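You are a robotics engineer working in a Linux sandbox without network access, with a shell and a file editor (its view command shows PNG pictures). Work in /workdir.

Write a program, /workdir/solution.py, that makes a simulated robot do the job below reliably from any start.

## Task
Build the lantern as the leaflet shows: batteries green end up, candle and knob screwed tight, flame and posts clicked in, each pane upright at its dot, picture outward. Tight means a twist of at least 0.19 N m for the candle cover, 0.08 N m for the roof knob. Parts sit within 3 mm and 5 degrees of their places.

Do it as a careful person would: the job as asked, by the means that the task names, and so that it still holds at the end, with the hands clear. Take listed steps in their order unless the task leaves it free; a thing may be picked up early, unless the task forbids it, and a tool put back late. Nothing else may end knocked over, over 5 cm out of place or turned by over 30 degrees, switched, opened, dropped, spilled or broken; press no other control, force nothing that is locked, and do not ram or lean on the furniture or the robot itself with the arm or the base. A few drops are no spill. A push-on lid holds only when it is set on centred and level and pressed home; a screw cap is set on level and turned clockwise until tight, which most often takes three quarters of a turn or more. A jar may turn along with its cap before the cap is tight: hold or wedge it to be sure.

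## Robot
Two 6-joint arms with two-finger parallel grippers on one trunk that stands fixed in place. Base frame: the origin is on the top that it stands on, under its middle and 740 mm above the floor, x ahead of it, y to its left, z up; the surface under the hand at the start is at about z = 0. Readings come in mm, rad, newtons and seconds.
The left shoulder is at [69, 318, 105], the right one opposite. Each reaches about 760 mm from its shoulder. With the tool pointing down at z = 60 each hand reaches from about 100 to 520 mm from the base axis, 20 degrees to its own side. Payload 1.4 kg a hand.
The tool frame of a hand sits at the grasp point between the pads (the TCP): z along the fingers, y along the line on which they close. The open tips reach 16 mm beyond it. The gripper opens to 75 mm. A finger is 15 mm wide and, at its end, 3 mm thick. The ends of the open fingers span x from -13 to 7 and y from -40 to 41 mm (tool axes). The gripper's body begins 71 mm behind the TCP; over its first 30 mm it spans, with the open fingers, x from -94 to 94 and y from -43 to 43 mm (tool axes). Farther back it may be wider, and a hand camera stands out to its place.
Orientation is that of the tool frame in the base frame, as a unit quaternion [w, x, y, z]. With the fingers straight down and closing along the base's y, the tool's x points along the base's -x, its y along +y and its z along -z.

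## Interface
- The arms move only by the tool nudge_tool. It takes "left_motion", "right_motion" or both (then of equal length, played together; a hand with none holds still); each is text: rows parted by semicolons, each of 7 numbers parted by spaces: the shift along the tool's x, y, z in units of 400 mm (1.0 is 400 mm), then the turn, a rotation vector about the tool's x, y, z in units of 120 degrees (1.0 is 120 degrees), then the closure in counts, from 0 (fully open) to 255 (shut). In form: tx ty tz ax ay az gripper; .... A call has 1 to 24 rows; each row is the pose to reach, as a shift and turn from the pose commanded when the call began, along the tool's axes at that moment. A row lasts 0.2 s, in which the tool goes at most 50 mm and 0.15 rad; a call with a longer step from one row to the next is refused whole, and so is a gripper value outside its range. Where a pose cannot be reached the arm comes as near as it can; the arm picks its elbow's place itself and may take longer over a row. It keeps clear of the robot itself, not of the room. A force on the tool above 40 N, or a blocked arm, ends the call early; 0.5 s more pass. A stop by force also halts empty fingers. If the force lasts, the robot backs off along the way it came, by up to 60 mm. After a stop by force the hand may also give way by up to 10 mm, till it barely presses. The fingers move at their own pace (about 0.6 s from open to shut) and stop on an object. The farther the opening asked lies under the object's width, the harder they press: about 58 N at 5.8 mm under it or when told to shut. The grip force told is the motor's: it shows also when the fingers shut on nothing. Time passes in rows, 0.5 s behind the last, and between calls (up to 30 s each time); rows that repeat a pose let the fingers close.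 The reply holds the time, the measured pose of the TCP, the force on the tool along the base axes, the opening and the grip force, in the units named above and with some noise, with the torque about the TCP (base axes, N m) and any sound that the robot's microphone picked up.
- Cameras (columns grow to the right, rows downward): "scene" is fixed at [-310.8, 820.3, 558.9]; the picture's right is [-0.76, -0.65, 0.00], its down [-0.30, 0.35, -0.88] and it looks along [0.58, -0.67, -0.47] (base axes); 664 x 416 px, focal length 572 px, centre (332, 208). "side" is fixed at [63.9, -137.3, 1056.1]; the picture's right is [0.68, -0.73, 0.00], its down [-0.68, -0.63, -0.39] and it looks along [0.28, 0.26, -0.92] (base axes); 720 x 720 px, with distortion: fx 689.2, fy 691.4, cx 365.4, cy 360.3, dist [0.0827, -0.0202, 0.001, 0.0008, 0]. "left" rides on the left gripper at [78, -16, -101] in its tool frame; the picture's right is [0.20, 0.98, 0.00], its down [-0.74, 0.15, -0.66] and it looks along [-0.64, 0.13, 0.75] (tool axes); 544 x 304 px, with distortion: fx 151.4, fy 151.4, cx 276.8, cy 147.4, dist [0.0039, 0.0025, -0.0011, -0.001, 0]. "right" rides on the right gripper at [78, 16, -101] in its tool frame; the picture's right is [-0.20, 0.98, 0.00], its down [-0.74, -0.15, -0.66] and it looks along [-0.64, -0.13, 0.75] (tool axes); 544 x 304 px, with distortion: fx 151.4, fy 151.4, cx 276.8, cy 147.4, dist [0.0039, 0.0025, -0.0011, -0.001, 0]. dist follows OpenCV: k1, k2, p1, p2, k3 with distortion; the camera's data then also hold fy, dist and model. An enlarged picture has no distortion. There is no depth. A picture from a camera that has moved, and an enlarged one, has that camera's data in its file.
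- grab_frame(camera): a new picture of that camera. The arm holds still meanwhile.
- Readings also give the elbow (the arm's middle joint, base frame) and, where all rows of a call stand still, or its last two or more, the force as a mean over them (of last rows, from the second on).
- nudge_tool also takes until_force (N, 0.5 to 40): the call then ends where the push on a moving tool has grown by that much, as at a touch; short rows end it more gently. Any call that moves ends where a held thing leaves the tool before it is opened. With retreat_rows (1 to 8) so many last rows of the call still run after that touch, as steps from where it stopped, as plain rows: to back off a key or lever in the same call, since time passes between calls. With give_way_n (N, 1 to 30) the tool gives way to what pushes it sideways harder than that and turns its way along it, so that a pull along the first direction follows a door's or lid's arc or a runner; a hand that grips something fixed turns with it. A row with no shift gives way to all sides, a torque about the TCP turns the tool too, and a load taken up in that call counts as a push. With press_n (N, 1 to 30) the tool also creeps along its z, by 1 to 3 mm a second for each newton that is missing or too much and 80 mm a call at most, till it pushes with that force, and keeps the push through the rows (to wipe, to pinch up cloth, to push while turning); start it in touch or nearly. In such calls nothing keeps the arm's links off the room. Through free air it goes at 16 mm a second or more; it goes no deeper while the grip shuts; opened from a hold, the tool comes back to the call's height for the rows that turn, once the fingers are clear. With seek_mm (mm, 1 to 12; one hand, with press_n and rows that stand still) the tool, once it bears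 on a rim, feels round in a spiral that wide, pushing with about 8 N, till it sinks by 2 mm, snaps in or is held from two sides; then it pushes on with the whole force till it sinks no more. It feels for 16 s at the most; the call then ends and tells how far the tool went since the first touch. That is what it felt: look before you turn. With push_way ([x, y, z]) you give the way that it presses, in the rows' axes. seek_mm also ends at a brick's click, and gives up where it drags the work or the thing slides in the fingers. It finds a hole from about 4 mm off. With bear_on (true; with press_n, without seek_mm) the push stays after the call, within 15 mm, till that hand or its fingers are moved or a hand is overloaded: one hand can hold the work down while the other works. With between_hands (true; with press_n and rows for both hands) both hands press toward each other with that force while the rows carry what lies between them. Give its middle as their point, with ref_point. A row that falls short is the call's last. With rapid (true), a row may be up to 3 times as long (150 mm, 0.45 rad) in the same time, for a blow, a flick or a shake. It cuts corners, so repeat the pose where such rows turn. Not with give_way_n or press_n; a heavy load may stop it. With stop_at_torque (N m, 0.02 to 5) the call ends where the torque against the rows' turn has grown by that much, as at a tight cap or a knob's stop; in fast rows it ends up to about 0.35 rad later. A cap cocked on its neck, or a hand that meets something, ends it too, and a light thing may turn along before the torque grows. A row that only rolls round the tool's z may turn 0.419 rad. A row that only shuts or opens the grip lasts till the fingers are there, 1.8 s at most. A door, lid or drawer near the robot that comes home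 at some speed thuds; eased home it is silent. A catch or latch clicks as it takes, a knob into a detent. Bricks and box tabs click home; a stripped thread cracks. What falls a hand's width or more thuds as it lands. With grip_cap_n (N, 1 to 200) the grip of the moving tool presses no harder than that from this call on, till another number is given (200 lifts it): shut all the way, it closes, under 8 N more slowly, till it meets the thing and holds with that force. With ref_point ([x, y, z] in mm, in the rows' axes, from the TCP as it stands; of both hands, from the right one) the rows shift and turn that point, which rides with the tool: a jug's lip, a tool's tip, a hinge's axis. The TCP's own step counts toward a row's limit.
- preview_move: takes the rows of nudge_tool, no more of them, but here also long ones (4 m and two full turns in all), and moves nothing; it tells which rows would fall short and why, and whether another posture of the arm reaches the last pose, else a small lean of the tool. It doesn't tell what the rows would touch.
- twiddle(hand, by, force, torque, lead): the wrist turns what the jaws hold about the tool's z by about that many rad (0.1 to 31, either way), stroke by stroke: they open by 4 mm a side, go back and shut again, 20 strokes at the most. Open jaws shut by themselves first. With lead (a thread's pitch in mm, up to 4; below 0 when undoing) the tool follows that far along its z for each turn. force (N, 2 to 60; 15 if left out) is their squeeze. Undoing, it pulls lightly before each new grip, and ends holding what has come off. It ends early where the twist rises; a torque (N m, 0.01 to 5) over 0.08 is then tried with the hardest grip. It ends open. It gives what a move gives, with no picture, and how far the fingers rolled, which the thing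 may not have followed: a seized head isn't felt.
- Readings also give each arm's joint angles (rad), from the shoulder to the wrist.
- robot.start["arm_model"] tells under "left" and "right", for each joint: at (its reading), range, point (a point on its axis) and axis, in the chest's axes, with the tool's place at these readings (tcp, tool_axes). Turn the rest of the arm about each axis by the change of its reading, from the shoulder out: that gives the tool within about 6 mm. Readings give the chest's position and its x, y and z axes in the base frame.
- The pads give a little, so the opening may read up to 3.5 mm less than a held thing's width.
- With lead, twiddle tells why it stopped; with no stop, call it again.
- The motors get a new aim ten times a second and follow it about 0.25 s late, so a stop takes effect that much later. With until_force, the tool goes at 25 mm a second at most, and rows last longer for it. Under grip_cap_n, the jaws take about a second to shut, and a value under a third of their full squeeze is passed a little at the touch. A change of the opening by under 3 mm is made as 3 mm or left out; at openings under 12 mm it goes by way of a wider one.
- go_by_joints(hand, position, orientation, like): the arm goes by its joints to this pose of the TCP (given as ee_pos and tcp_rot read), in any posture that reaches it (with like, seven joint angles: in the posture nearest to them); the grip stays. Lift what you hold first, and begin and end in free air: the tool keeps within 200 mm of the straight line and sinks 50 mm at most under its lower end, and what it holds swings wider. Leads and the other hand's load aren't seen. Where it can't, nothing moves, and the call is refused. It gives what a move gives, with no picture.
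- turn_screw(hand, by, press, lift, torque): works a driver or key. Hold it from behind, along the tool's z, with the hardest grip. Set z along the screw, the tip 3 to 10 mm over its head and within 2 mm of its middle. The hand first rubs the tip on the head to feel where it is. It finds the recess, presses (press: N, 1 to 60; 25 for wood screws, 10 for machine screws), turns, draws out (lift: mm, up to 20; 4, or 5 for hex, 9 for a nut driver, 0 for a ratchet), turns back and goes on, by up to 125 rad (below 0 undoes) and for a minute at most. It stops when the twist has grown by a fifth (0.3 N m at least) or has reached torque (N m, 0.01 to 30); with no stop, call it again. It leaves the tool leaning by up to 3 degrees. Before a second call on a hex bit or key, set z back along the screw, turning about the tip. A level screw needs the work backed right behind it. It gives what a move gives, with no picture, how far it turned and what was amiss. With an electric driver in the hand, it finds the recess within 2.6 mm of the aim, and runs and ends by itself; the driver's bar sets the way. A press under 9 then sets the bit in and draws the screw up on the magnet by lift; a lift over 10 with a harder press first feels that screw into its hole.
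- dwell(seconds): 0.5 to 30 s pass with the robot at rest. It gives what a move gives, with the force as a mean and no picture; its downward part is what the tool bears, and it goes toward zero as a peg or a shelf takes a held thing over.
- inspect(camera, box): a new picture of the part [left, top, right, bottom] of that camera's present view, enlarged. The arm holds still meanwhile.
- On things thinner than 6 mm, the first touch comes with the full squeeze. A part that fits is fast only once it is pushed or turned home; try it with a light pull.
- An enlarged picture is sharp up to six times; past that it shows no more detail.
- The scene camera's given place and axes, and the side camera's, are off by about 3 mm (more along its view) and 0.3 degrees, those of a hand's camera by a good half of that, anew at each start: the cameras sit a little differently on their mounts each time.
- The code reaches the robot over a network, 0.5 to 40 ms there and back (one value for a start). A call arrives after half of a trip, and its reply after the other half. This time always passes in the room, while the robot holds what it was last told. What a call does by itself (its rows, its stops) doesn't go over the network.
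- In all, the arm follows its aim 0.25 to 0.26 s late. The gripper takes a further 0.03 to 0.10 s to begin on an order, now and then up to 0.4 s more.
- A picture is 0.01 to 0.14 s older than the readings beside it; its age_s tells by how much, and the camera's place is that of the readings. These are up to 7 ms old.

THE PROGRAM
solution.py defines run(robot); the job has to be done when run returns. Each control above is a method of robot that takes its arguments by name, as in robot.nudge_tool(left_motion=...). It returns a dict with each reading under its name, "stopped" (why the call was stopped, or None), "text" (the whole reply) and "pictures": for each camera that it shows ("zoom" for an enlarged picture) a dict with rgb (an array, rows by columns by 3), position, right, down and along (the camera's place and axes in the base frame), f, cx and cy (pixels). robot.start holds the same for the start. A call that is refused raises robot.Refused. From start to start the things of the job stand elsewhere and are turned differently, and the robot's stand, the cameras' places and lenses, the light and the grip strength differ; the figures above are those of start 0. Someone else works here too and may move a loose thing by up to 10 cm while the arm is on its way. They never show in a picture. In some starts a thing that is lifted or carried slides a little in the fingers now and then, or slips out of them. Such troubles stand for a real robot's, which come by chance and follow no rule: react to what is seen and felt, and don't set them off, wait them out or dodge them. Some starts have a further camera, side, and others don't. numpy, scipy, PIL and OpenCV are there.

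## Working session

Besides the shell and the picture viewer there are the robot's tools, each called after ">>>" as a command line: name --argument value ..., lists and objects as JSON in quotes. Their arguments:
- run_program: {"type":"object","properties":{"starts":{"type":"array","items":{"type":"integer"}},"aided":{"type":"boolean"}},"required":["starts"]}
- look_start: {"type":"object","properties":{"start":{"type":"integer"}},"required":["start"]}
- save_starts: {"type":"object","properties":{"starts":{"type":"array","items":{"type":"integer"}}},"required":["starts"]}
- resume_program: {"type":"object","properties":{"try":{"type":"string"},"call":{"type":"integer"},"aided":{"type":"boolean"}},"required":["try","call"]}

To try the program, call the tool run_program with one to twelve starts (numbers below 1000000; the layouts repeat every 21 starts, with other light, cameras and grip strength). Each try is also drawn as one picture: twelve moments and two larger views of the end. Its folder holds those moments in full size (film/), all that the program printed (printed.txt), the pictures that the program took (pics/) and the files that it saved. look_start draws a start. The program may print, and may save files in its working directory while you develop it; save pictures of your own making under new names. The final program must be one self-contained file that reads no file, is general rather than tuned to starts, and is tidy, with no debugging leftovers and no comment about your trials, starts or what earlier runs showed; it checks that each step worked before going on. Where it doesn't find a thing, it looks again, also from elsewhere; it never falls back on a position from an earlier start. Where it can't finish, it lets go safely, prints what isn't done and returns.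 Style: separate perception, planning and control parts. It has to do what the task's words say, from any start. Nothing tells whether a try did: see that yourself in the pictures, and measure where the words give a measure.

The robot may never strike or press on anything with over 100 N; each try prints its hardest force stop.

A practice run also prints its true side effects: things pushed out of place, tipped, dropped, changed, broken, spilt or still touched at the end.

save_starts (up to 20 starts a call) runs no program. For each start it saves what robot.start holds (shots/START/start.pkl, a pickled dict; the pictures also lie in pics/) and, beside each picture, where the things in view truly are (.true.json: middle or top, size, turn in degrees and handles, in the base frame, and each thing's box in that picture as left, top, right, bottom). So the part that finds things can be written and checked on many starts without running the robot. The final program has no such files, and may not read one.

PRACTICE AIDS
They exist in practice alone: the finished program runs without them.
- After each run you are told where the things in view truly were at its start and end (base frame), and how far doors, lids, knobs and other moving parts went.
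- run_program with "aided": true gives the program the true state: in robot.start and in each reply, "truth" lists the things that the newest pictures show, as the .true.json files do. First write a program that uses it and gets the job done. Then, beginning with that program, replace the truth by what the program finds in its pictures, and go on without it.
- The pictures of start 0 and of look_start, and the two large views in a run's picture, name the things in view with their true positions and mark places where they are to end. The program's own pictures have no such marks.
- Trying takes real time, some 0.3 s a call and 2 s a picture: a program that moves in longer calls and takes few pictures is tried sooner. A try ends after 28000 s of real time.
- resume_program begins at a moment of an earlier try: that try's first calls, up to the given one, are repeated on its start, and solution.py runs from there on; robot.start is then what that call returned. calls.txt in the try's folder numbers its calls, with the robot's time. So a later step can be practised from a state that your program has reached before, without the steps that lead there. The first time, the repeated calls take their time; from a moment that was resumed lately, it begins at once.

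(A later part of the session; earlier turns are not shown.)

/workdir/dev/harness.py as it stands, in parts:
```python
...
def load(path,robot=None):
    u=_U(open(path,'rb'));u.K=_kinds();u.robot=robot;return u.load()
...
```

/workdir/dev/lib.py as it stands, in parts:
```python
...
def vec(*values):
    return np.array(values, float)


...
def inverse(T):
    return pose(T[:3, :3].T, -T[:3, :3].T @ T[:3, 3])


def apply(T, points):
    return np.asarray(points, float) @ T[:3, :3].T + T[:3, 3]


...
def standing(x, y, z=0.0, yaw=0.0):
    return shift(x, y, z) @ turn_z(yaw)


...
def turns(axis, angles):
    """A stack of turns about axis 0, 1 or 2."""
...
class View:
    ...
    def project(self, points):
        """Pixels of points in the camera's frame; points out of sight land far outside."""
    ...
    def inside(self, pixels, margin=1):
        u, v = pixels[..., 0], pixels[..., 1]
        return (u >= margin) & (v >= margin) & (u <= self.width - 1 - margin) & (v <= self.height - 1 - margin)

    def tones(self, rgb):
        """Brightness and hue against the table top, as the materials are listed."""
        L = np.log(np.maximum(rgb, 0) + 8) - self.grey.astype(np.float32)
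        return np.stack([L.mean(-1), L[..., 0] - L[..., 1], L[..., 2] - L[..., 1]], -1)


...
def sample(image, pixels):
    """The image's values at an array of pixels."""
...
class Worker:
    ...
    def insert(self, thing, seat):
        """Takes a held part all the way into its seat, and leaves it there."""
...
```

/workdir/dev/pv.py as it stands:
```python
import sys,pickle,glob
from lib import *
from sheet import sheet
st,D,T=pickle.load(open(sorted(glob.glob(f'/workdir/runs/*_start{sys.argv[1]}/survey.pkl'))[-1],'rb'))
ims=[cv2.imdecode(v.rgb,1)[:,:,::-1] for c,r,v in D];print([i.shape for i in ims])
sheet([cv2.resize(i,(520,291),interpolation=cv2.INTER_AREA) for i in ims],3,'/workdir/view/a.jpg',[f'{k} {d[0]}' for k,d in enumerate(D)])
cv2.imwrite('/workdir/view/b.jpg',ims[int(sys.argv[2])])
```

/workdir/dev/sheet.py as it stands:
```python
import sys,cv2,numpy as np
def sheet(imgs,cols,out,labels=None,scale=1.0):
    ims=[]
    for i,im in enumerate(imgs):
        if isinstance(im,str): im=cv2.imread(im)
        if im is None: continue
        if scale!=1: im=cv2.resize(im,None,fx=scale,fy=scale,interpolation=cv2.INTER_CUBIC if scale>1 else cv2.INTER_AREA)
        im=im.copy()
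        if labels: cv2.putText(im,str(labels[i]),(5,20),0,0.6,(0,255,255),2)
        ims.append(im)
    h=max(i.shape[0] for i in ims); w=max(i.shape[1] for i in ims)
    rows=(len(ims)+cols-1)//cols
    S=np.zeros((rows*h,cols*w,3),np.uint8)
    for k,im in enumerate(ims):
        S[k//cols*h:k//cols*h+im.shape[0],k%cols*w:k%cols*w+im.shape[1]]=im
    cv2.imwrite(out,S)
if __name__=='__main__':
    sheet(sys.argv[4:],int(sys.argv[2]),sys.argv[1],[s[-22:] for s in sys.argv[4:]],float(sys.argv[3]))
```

```bash
cd /workdir; dev/lt "" 200 | cut -c1-2200; dev/lg 200 | grep -E "heard|STOP|reach"
```

```text
RESUMED 026_start0 797
[{'name': 'lantern roof', 'centre': [255.0, 156.0, 170.0], 'size': [132.0, 132.0, 70.0], 'yaw': -114.0, 'tilt': 0, 'foot_top_z': [135.0, 205.0]}, {'name': 'roof knob', 'centre': [318.0, -141.0, 12.0],
plan knob 4.313618590543914 left 29.00000000000007 [-2.77 4.79 19.51]
lantern 4.813618590543914 stopover 8.015282278188 cpu 1.710237707
inhand [ 0.66 -0.02 -0.1 0. 0. -0. ]
 aim [1.03 7.27] aim [0.66 3.96] down [ 1.24 -2.41] screw [0.7 0.66 0.07 6.65] screw [0.2 0.19 0.04 6.99] screw [0.7 0.7 0.07 7.55] screw [0.7 0.69 0.03 7.48] screw [0.5 0.49 0. 7.39] screw [0.7 0.68 0.12 7.43] screw [0.7 0.69 0.06 7.37] screw [0.5 0.48 0.05 7.1 ] screw [0.7 0.69 0.02 7. ] screw [0.7 0.68 0.07 6.94] screw [0.4 0.38 0.04 6.59] screw [0.7 0.7 0.05 6.72] screw [0.7 0.68 0.07 6.83] screw [0.4 0.4 0.09 6.69] screw [0.7 0.7 0.05 6.55] screw [0.7 0.69 0.03 6.61] screw [0.4 0.39 0.07 6.41] screw [0.7 0.7 0.05 6.45] screw [0.7 0.69 0.06 6.19] screw [0.4 0.39 0.08 5.87] screw [0.7 0.7 0.12 6.05] screw [0.7 0.69 0.09 5.98] screw [0.4 0.39 0.08 5.64] screw [0.7 0.7 0.11 5.79] screw [0.7 0.67 0.05 5.71] screw [0.4 0.39 0.02 5.36]
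```

View /workdir/runs/027_start0/film.png

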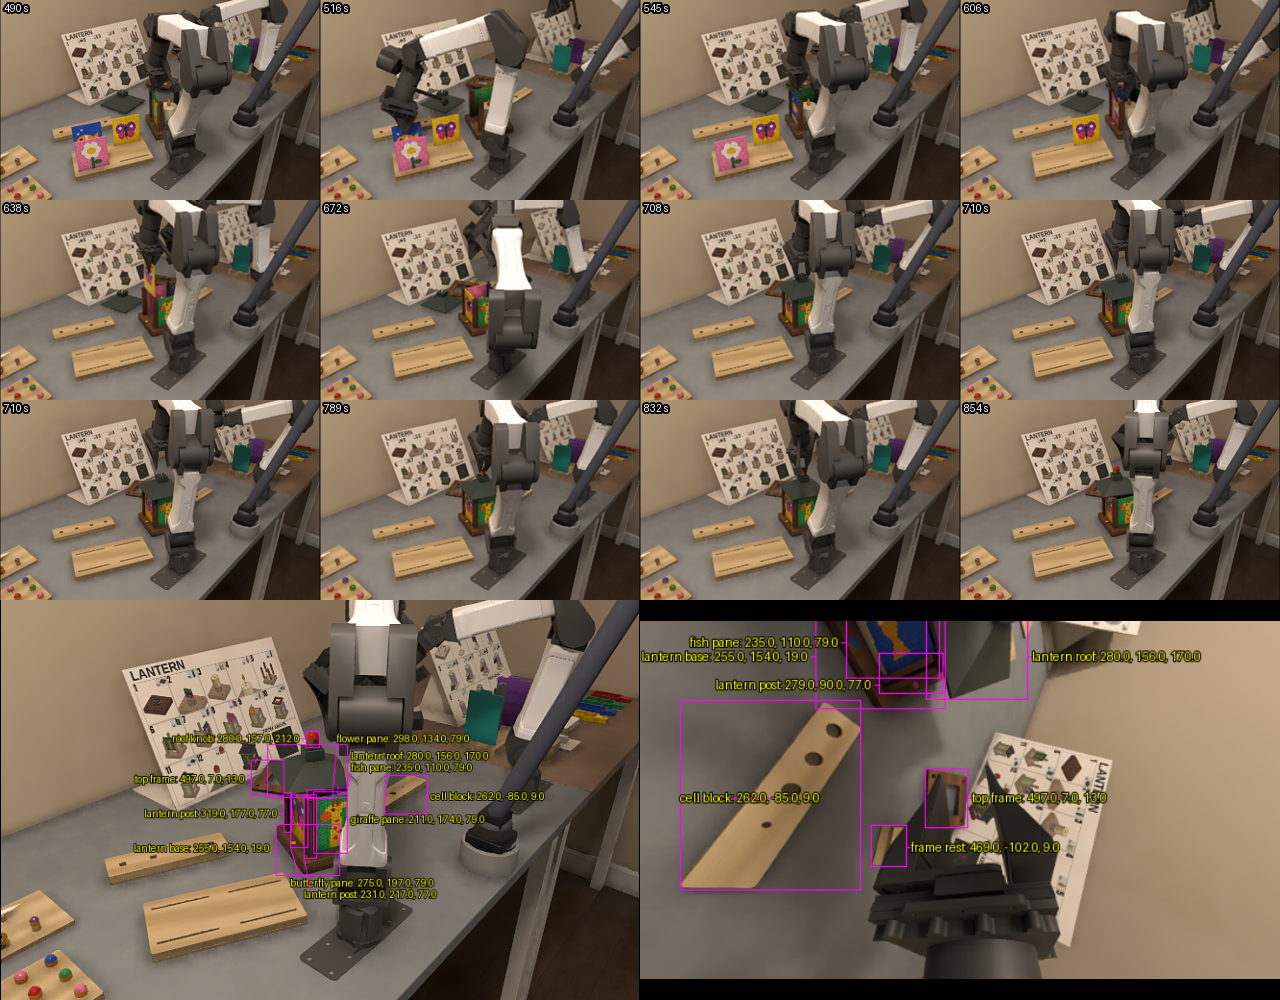

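```bash
cd /workdir
cd dev && python3 - <<'EOF'
import pickle,glob,collections
from lib import *
C=collections.Counter();ex={}
for p in sorted(glob.glob('/workdir/runs/*/survey.pkl')):
    st,D,T=pickle.load(open(p,'rb'));s=int(p.split('start')[1].split('/')[0])
    d={t['name']:t for t in T}
    for t in T: C[t['name']]+=1;ex[t['name']]=t
    f=lambda n:(d[n]['centre'],d[n]['yaw']) if n in d else None
    print(s%21,np.round(st['pictures']['scene']['position']),'knob',f('roof knob'),'bar',f('cell block'),[f(n) for n in d if 'leaf' in n])
print(C)
for n,t in ex.items():
    if C[n]!=21 or 'rest' in n or 'rack' in n or 'block' in n: print(t)
EOF
```

```text
1 [ 142. 1002.  396.] knob None bar None []
0 [-319.  822.  542.] knob None bar None []
2 [ 343. 1058.  550.] knob None bar None []
3 [ 397. 1053.  462.] knob None bar None []
4 [-608. -961.  672.] knob None bar None []
5 [-392. -832.  582.] knob None bar None []
6 [ 117. -746.  330.] knob None bar None []
7 [ 497. 1294.  646.] knob None bar None []
8 [ -72. -970.  414.] knob None bar None []
9 [  188. -1028.   546.] knob None bar None []
10 [-257. -741.  409.] knob None bar None []
11 [-279. -446.  545.] knob None bar None []
12 [-397. -519.  514.] knob None bar None []
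13 [-193. -568.  557.] knob None bar None []
14 [-403. -556.  519.] knob None bar None []
15 [  607. -1226.   597.] knob None bar None []
16 [ 434. 1369.  641.] knob None bar None []
17 [  -80. -1372.   376.] knob None bar None []
18 [-261. -598.  452.] knob None bar None []
19 [-552. -932.  424.] knob None bar None []
20 [-300. -961.  414.] knob None bar None []
Counter({'lantern post': 84, 'battery': 63, 'lantern base': 21, 'giraffe pane': 21, 'fish pane': 21, 'flower pane': 21, 'butterfly pane': 21, 'top frame': 21, 'lantern roof': 21, 'candle cover': 21, 'flame tip': 21})
{'name': 'battery', 'centre': [415.0, -40.0, 25.0], 'size': [14.0, 14.0, 50.0], 'yaw': 145.0, 'tilt': 0, 'foot_top_z': [0.0, 51.0]}
{'name': 'lantern post', 'centre': [465.0, 308.0, 71.0], 'size': [16.0, 16.0, 128.0], 'yaw': -80.0, 'tilt': 0, 'foot_top_z': [7.0, 136.0]}
```

```bash
cd /workdir/dev && python3 pv.py 122 0
```

```text
[(791, 1263, 3), (1385, 1385, 3), (896, 1603, 3), (896, 1603, 3), (896, 1603, 3), (896, 1603, 3), (896, 1603, 3), (896, 1603, 3), (896, 1603, 3), (896, 1603, 3), (896, 1603, 3), (896, 1603, 3)]
```

View /workdir/view/a.jpg

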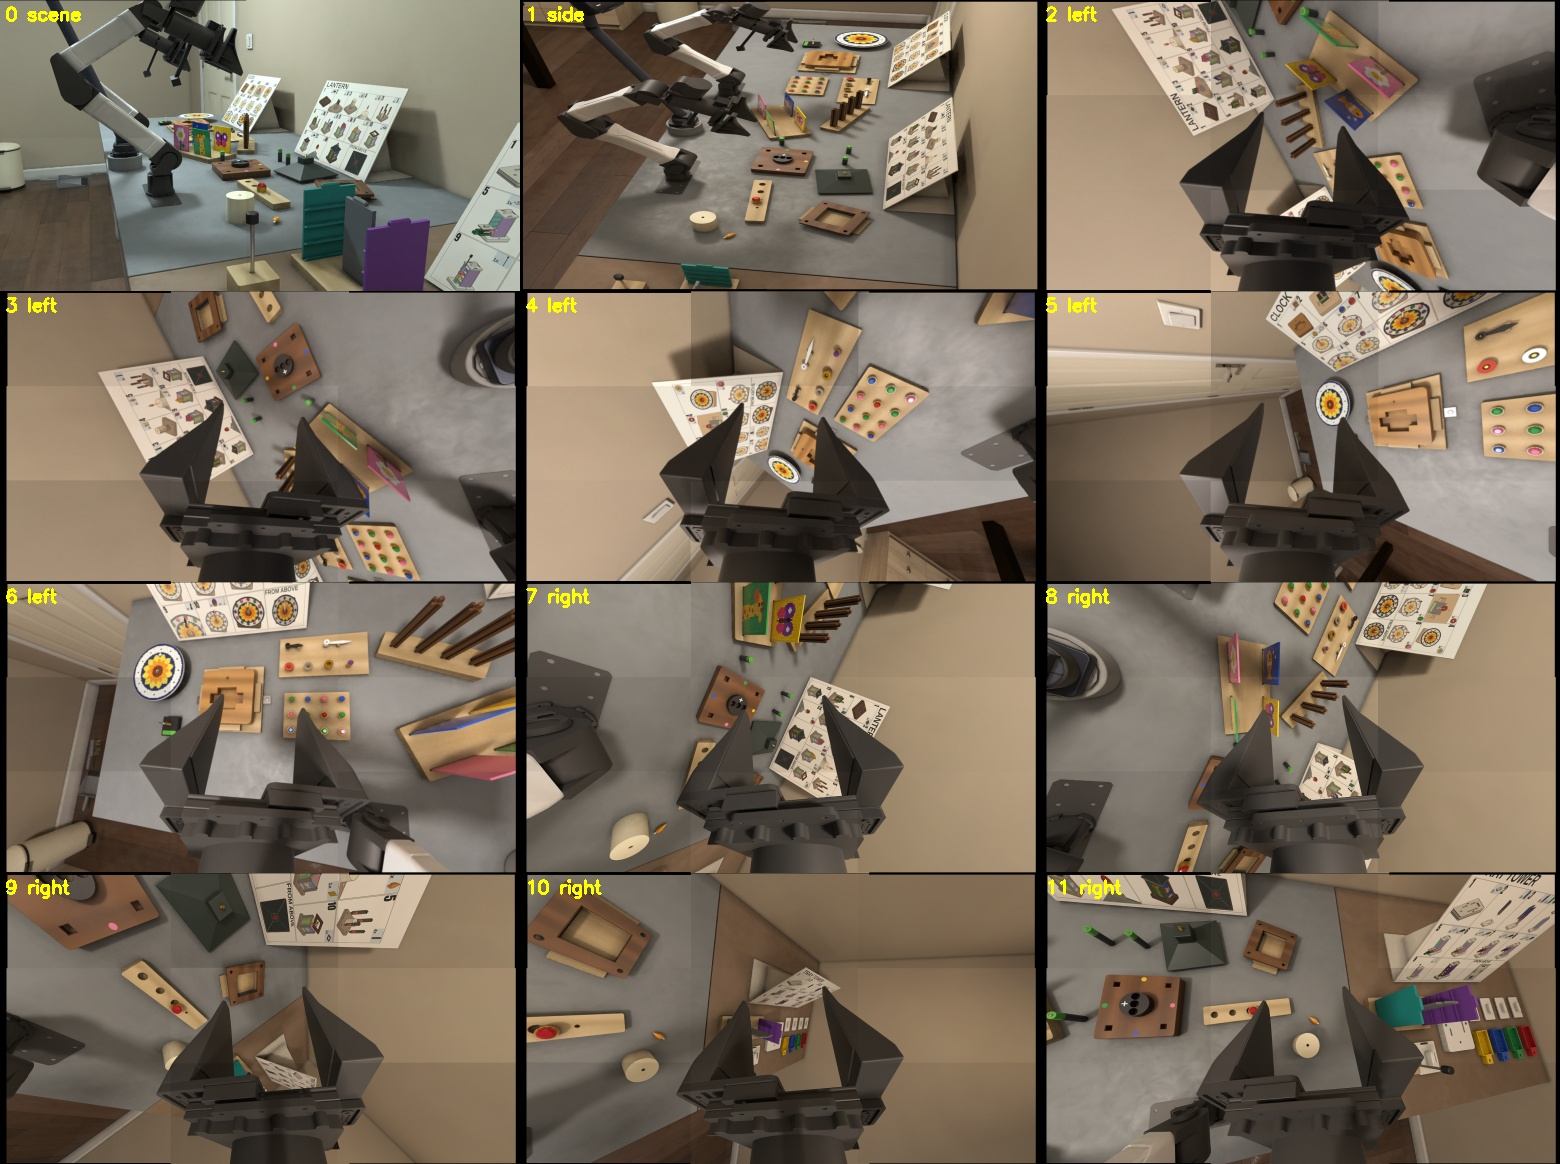

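```bash
cd /workdir/dev && cat > /tmp/t.py <<'EOF'
import sys;sys.path.insert(0,'/workdir/dev')
import pickle,glob
from lib import *
from scipy.optimize import least_squares
for p in sorted(glob.glob('/workdir/runs/*/survey.pkl')):
    st,D,T=pickle.load(open(p,'rb'));s=int(p.split('start')[1].split('/')[0]);d={t['name']:t for t in T};out=[]
    for c,r,v in D[:2]:
        v.rgb=cv2.imdecode(v.rgb,1).astype(np.float32)
        g=np.array([[x,y,0.] for x in range(60,540,10) for y in range(-400,400,10)]);px=v.project(apply(inverse(v.told),g));px=px[v.inside(px)]
        v.grey=np.log(np.median(sample(v.rgb,px),0)+8)
        q=v.project(apply(inverse(v.told),vec(610,d['lantern roof']['centre'][1]+50,130)))
        t=v.tones(v.rgb);seedc=t[int(q[1])-25:int(q[1])+25,int(q[0])-25:int(q[0])+25].reshape(-1,3)
        if not len(seedc): continue
        ref=seedc[np.argsort(seedc[:,0])[int(len(seedc)*.8)]]
        m=((np.abs(t[...,0]-ref[0])<.2)&(np.abs(t[...,1]-ref[1])<.05)&(np.abs(t[...,2]-ref[2])<.06)).astype(np.uint8)
        m=cv2.morphologyEx(m,cv2.MORPH_CLOSE,np.ones((7,7)));n,lab,stt,_=cv2.connectedComponentsWithStats(m)
        l=np.bincount(lab[int(q[1])-25:int(q[1])+25,int(q[0])-25:int(q[0])+25].ravel(),minlength=2)[1:].argmax()+1
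        hull=cv2.convexHull(cv2.findNonZero((lab==l).astype(np.uint8)));ap=cv2.approxPolyDP(hull,14,True)[:,0].astype(float)
        if len(ap)!=4: continue
        best=None
        for k in range(4):
          for o in(1,-1):
            C=np.roll(ap[::o],k,0)
            def res(x):
                P=np.array([[0,-x[3],0],[0,x[3],0],[x[4],x[3],x[5]],[x[4],-x[3],x[5]]])
                return (v.project(apply(inverse(v.told)@standing(x[0],x[1],0,x[2]),P))-C).ravel()
            r=least_squares(res,[560,d['lantern roof']['centre'][1],0,210,100,270])
            if abs(r.x[2])<.6 and r.x[3]>0 and (best is None or r.cost<best.cost): best=r
        if best is not None and best.cost<60: out.append((c,np.round(best.x*[1,1,57.3,1,1,1]).tolist(),np.round(ref,2).tolist()))
    print(s%21,d['lantern roof']['centre'][:2],out)
EOF
python3 /tmp/t.py | sed 's/\.0\b//g' | cut -c1-220
```

```text
1 [432, 150] []
0 [475, 148] []
2 [458, 53] [('scene', [1032, -820, -0, 423, -252, -546], [0.6299999952316284, 0.009999999776482582, -0])]
3 [479, 105] [('scene', [565, 163, -1, 209, 124, 272], [0.7699999809265137, -0.10000000149011612, 0.07000000029802322])]
4 [470, -151] [('side', [583, -65, -0, 210, 125, 272], [0.5899999737739563, -0.029999999329447746, 0.009999999776482582])]
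5 [480, 102] []
6 [496, 177] [('scene', [570, 114, 1, 194, 115, 274], [0.7599999904632568, -0.05000000074505806, 0.019999999552965164])]
7 [467, 152] [('scene', [568, 178, 3, 210, 125, 272], [0.6700000166893005, -0.009999999776482582, 0.019999999552965164]), ('side', [1099, 448, 3, 307, -178, -403], [0.7900000214576721, -0.05000000074505806, 0.05000000074
8 [465, -170] [('scene', [618, -216, 2, 215, 130, 282], [0.6000000238418579, -0.029999999329447746, 0.029999999329447746]), ('side', [589, -254, 1, 209, 121, 271], [0.5899999737739563, -0.009999999776482582, -0.009999999
9 [449, -252] [('side', [598, -193, 1, 214, 120, 272], [0.5099999904632568, -0.029999999329447746, 0.029999999329447746])]
10 [407, -5] [('side', [543, 90, 1, 214, 120, 268], [0.8100000023841858, -0.11999999731779099, 0.03999999910593033])]
11 [479, 55] [('side', [574, 95, 1, 210, 121, 277], [0.6399999856948853, -0, -0.009999999776482582])]
12 [479, 55] []
13 [411, 125] [('side', [529, 148, -3, 209, 123, 272], [0.6899999976158142, -0.11999999731779099, 0.019999999552965164])]
14 [417, 162] []
15 [471, -85] [('scene', [791, 940, 0, 384, -230, -504], [0.6100000143051147, -0.11999999731779099, 0.05999999865889549])]
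16 [479, 105] [('scene', [571, 189, -2, 217, 127, 277], [0.6299999952316284, 0.009999999776482582, -0.009999999776482582]), ('side', [581, 224, -2, 212, 123, 277], [0.6299999952316284, 0, 0.029999999329447746])]
17 [473, -270] [('scene', [580, -201, 2, 204, 122, 271], [0.7099999785423279, -0.10000000149011612, 0.11999999731779099]), ('side', [755, 106, 1, 263, -154, -342], [0.4699999988079071, -0.019999999552965164, 0.0199999995
18 [479, 55] [('side', [567, 128, -1, 211, 123, 274], [0.5600000023841858, -0.03999999910593033, 0.019999999552965164])]
19 [467, -63] [('scene', [3230, 1848, -2, 636, -358, -827], [0.7900000214576721, -0.07000000029802322, 0.10000000149011612]), ('side', [574, -10, -2, 209, 122, 274], [0.6299999952316284, -0.029999999329447746, -0.0099999
20 [464, 154] [('side', [584, 141, 2, 207, 122, 261], [0.6100000143051147, -0.019999999552965164, 0.009999999776482582])]
```

```bash
cd /workdir/dev && cat > /tmp/t.py <<'EOF'
import sys;sys.path.insert(0,'/workdir/dev')
import pickle,glob
from lib import *
from sheet import sheet
ims=[]
for p in sorted(glob.glob('/workdir/runs/02[67]*/views/*.pkl')):
    n=int(p.split('/')[-1][:4])
    if '026' in p and (728<n<738 or n in(800,809,811)) or '027' in p and n<812:
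        v,L=pickle.load(open(p,'rb'));ims.append((p[-16:],(255*(v.rgb[:,:,::-1]/255)**.75).astype(np.uint8)))
print([a for a,b in ims])
sheet([b for a,b in ims][:9],3,'/workdir/view/a.jpg',[a for a,b in ims])
EOF
python3 /tmp/t.py; ls ../runs/027_start0/film ../runs/027_start0/pics | head -30
```

```text
['ews/0602_027.pkl', 'ews/0730_088.pkl', 'ews/0732_089.pkl', 'ews/0734_090.pkl', 'ews/0736_091.pkl', 'ews/0800_122.pkl', 'ews/0809_126.pkl', 'ews/0811_127.pkl', 'ews/0802_001.pkl', 'ews/0804_002.pkl', 'ews/0806_003.pkl', 'ews/0808_004.pkl', 'ews/0811_005.pkl']
../runs/027_start0/film:
00_490s.png
01_516s.png
02_545s.png
03_606s.png
04_638s.png
05_672s.png
06_708s.png
07_710s.png
08_710s.png
09_789s.png
10_832s.png
11_854s.png

../runs/027_start0/pics:
854_zoom.json
854_zoom.png
855_scene.json
855_scene.png
856_scene.json
856_scene.png
859_zoom.json
859_zoom.png
861_zoom.json
861_zoom.png
863_zoom.json
863_zoom.png
865_zoom.json
865_zoom.png
868_zoom.json
```

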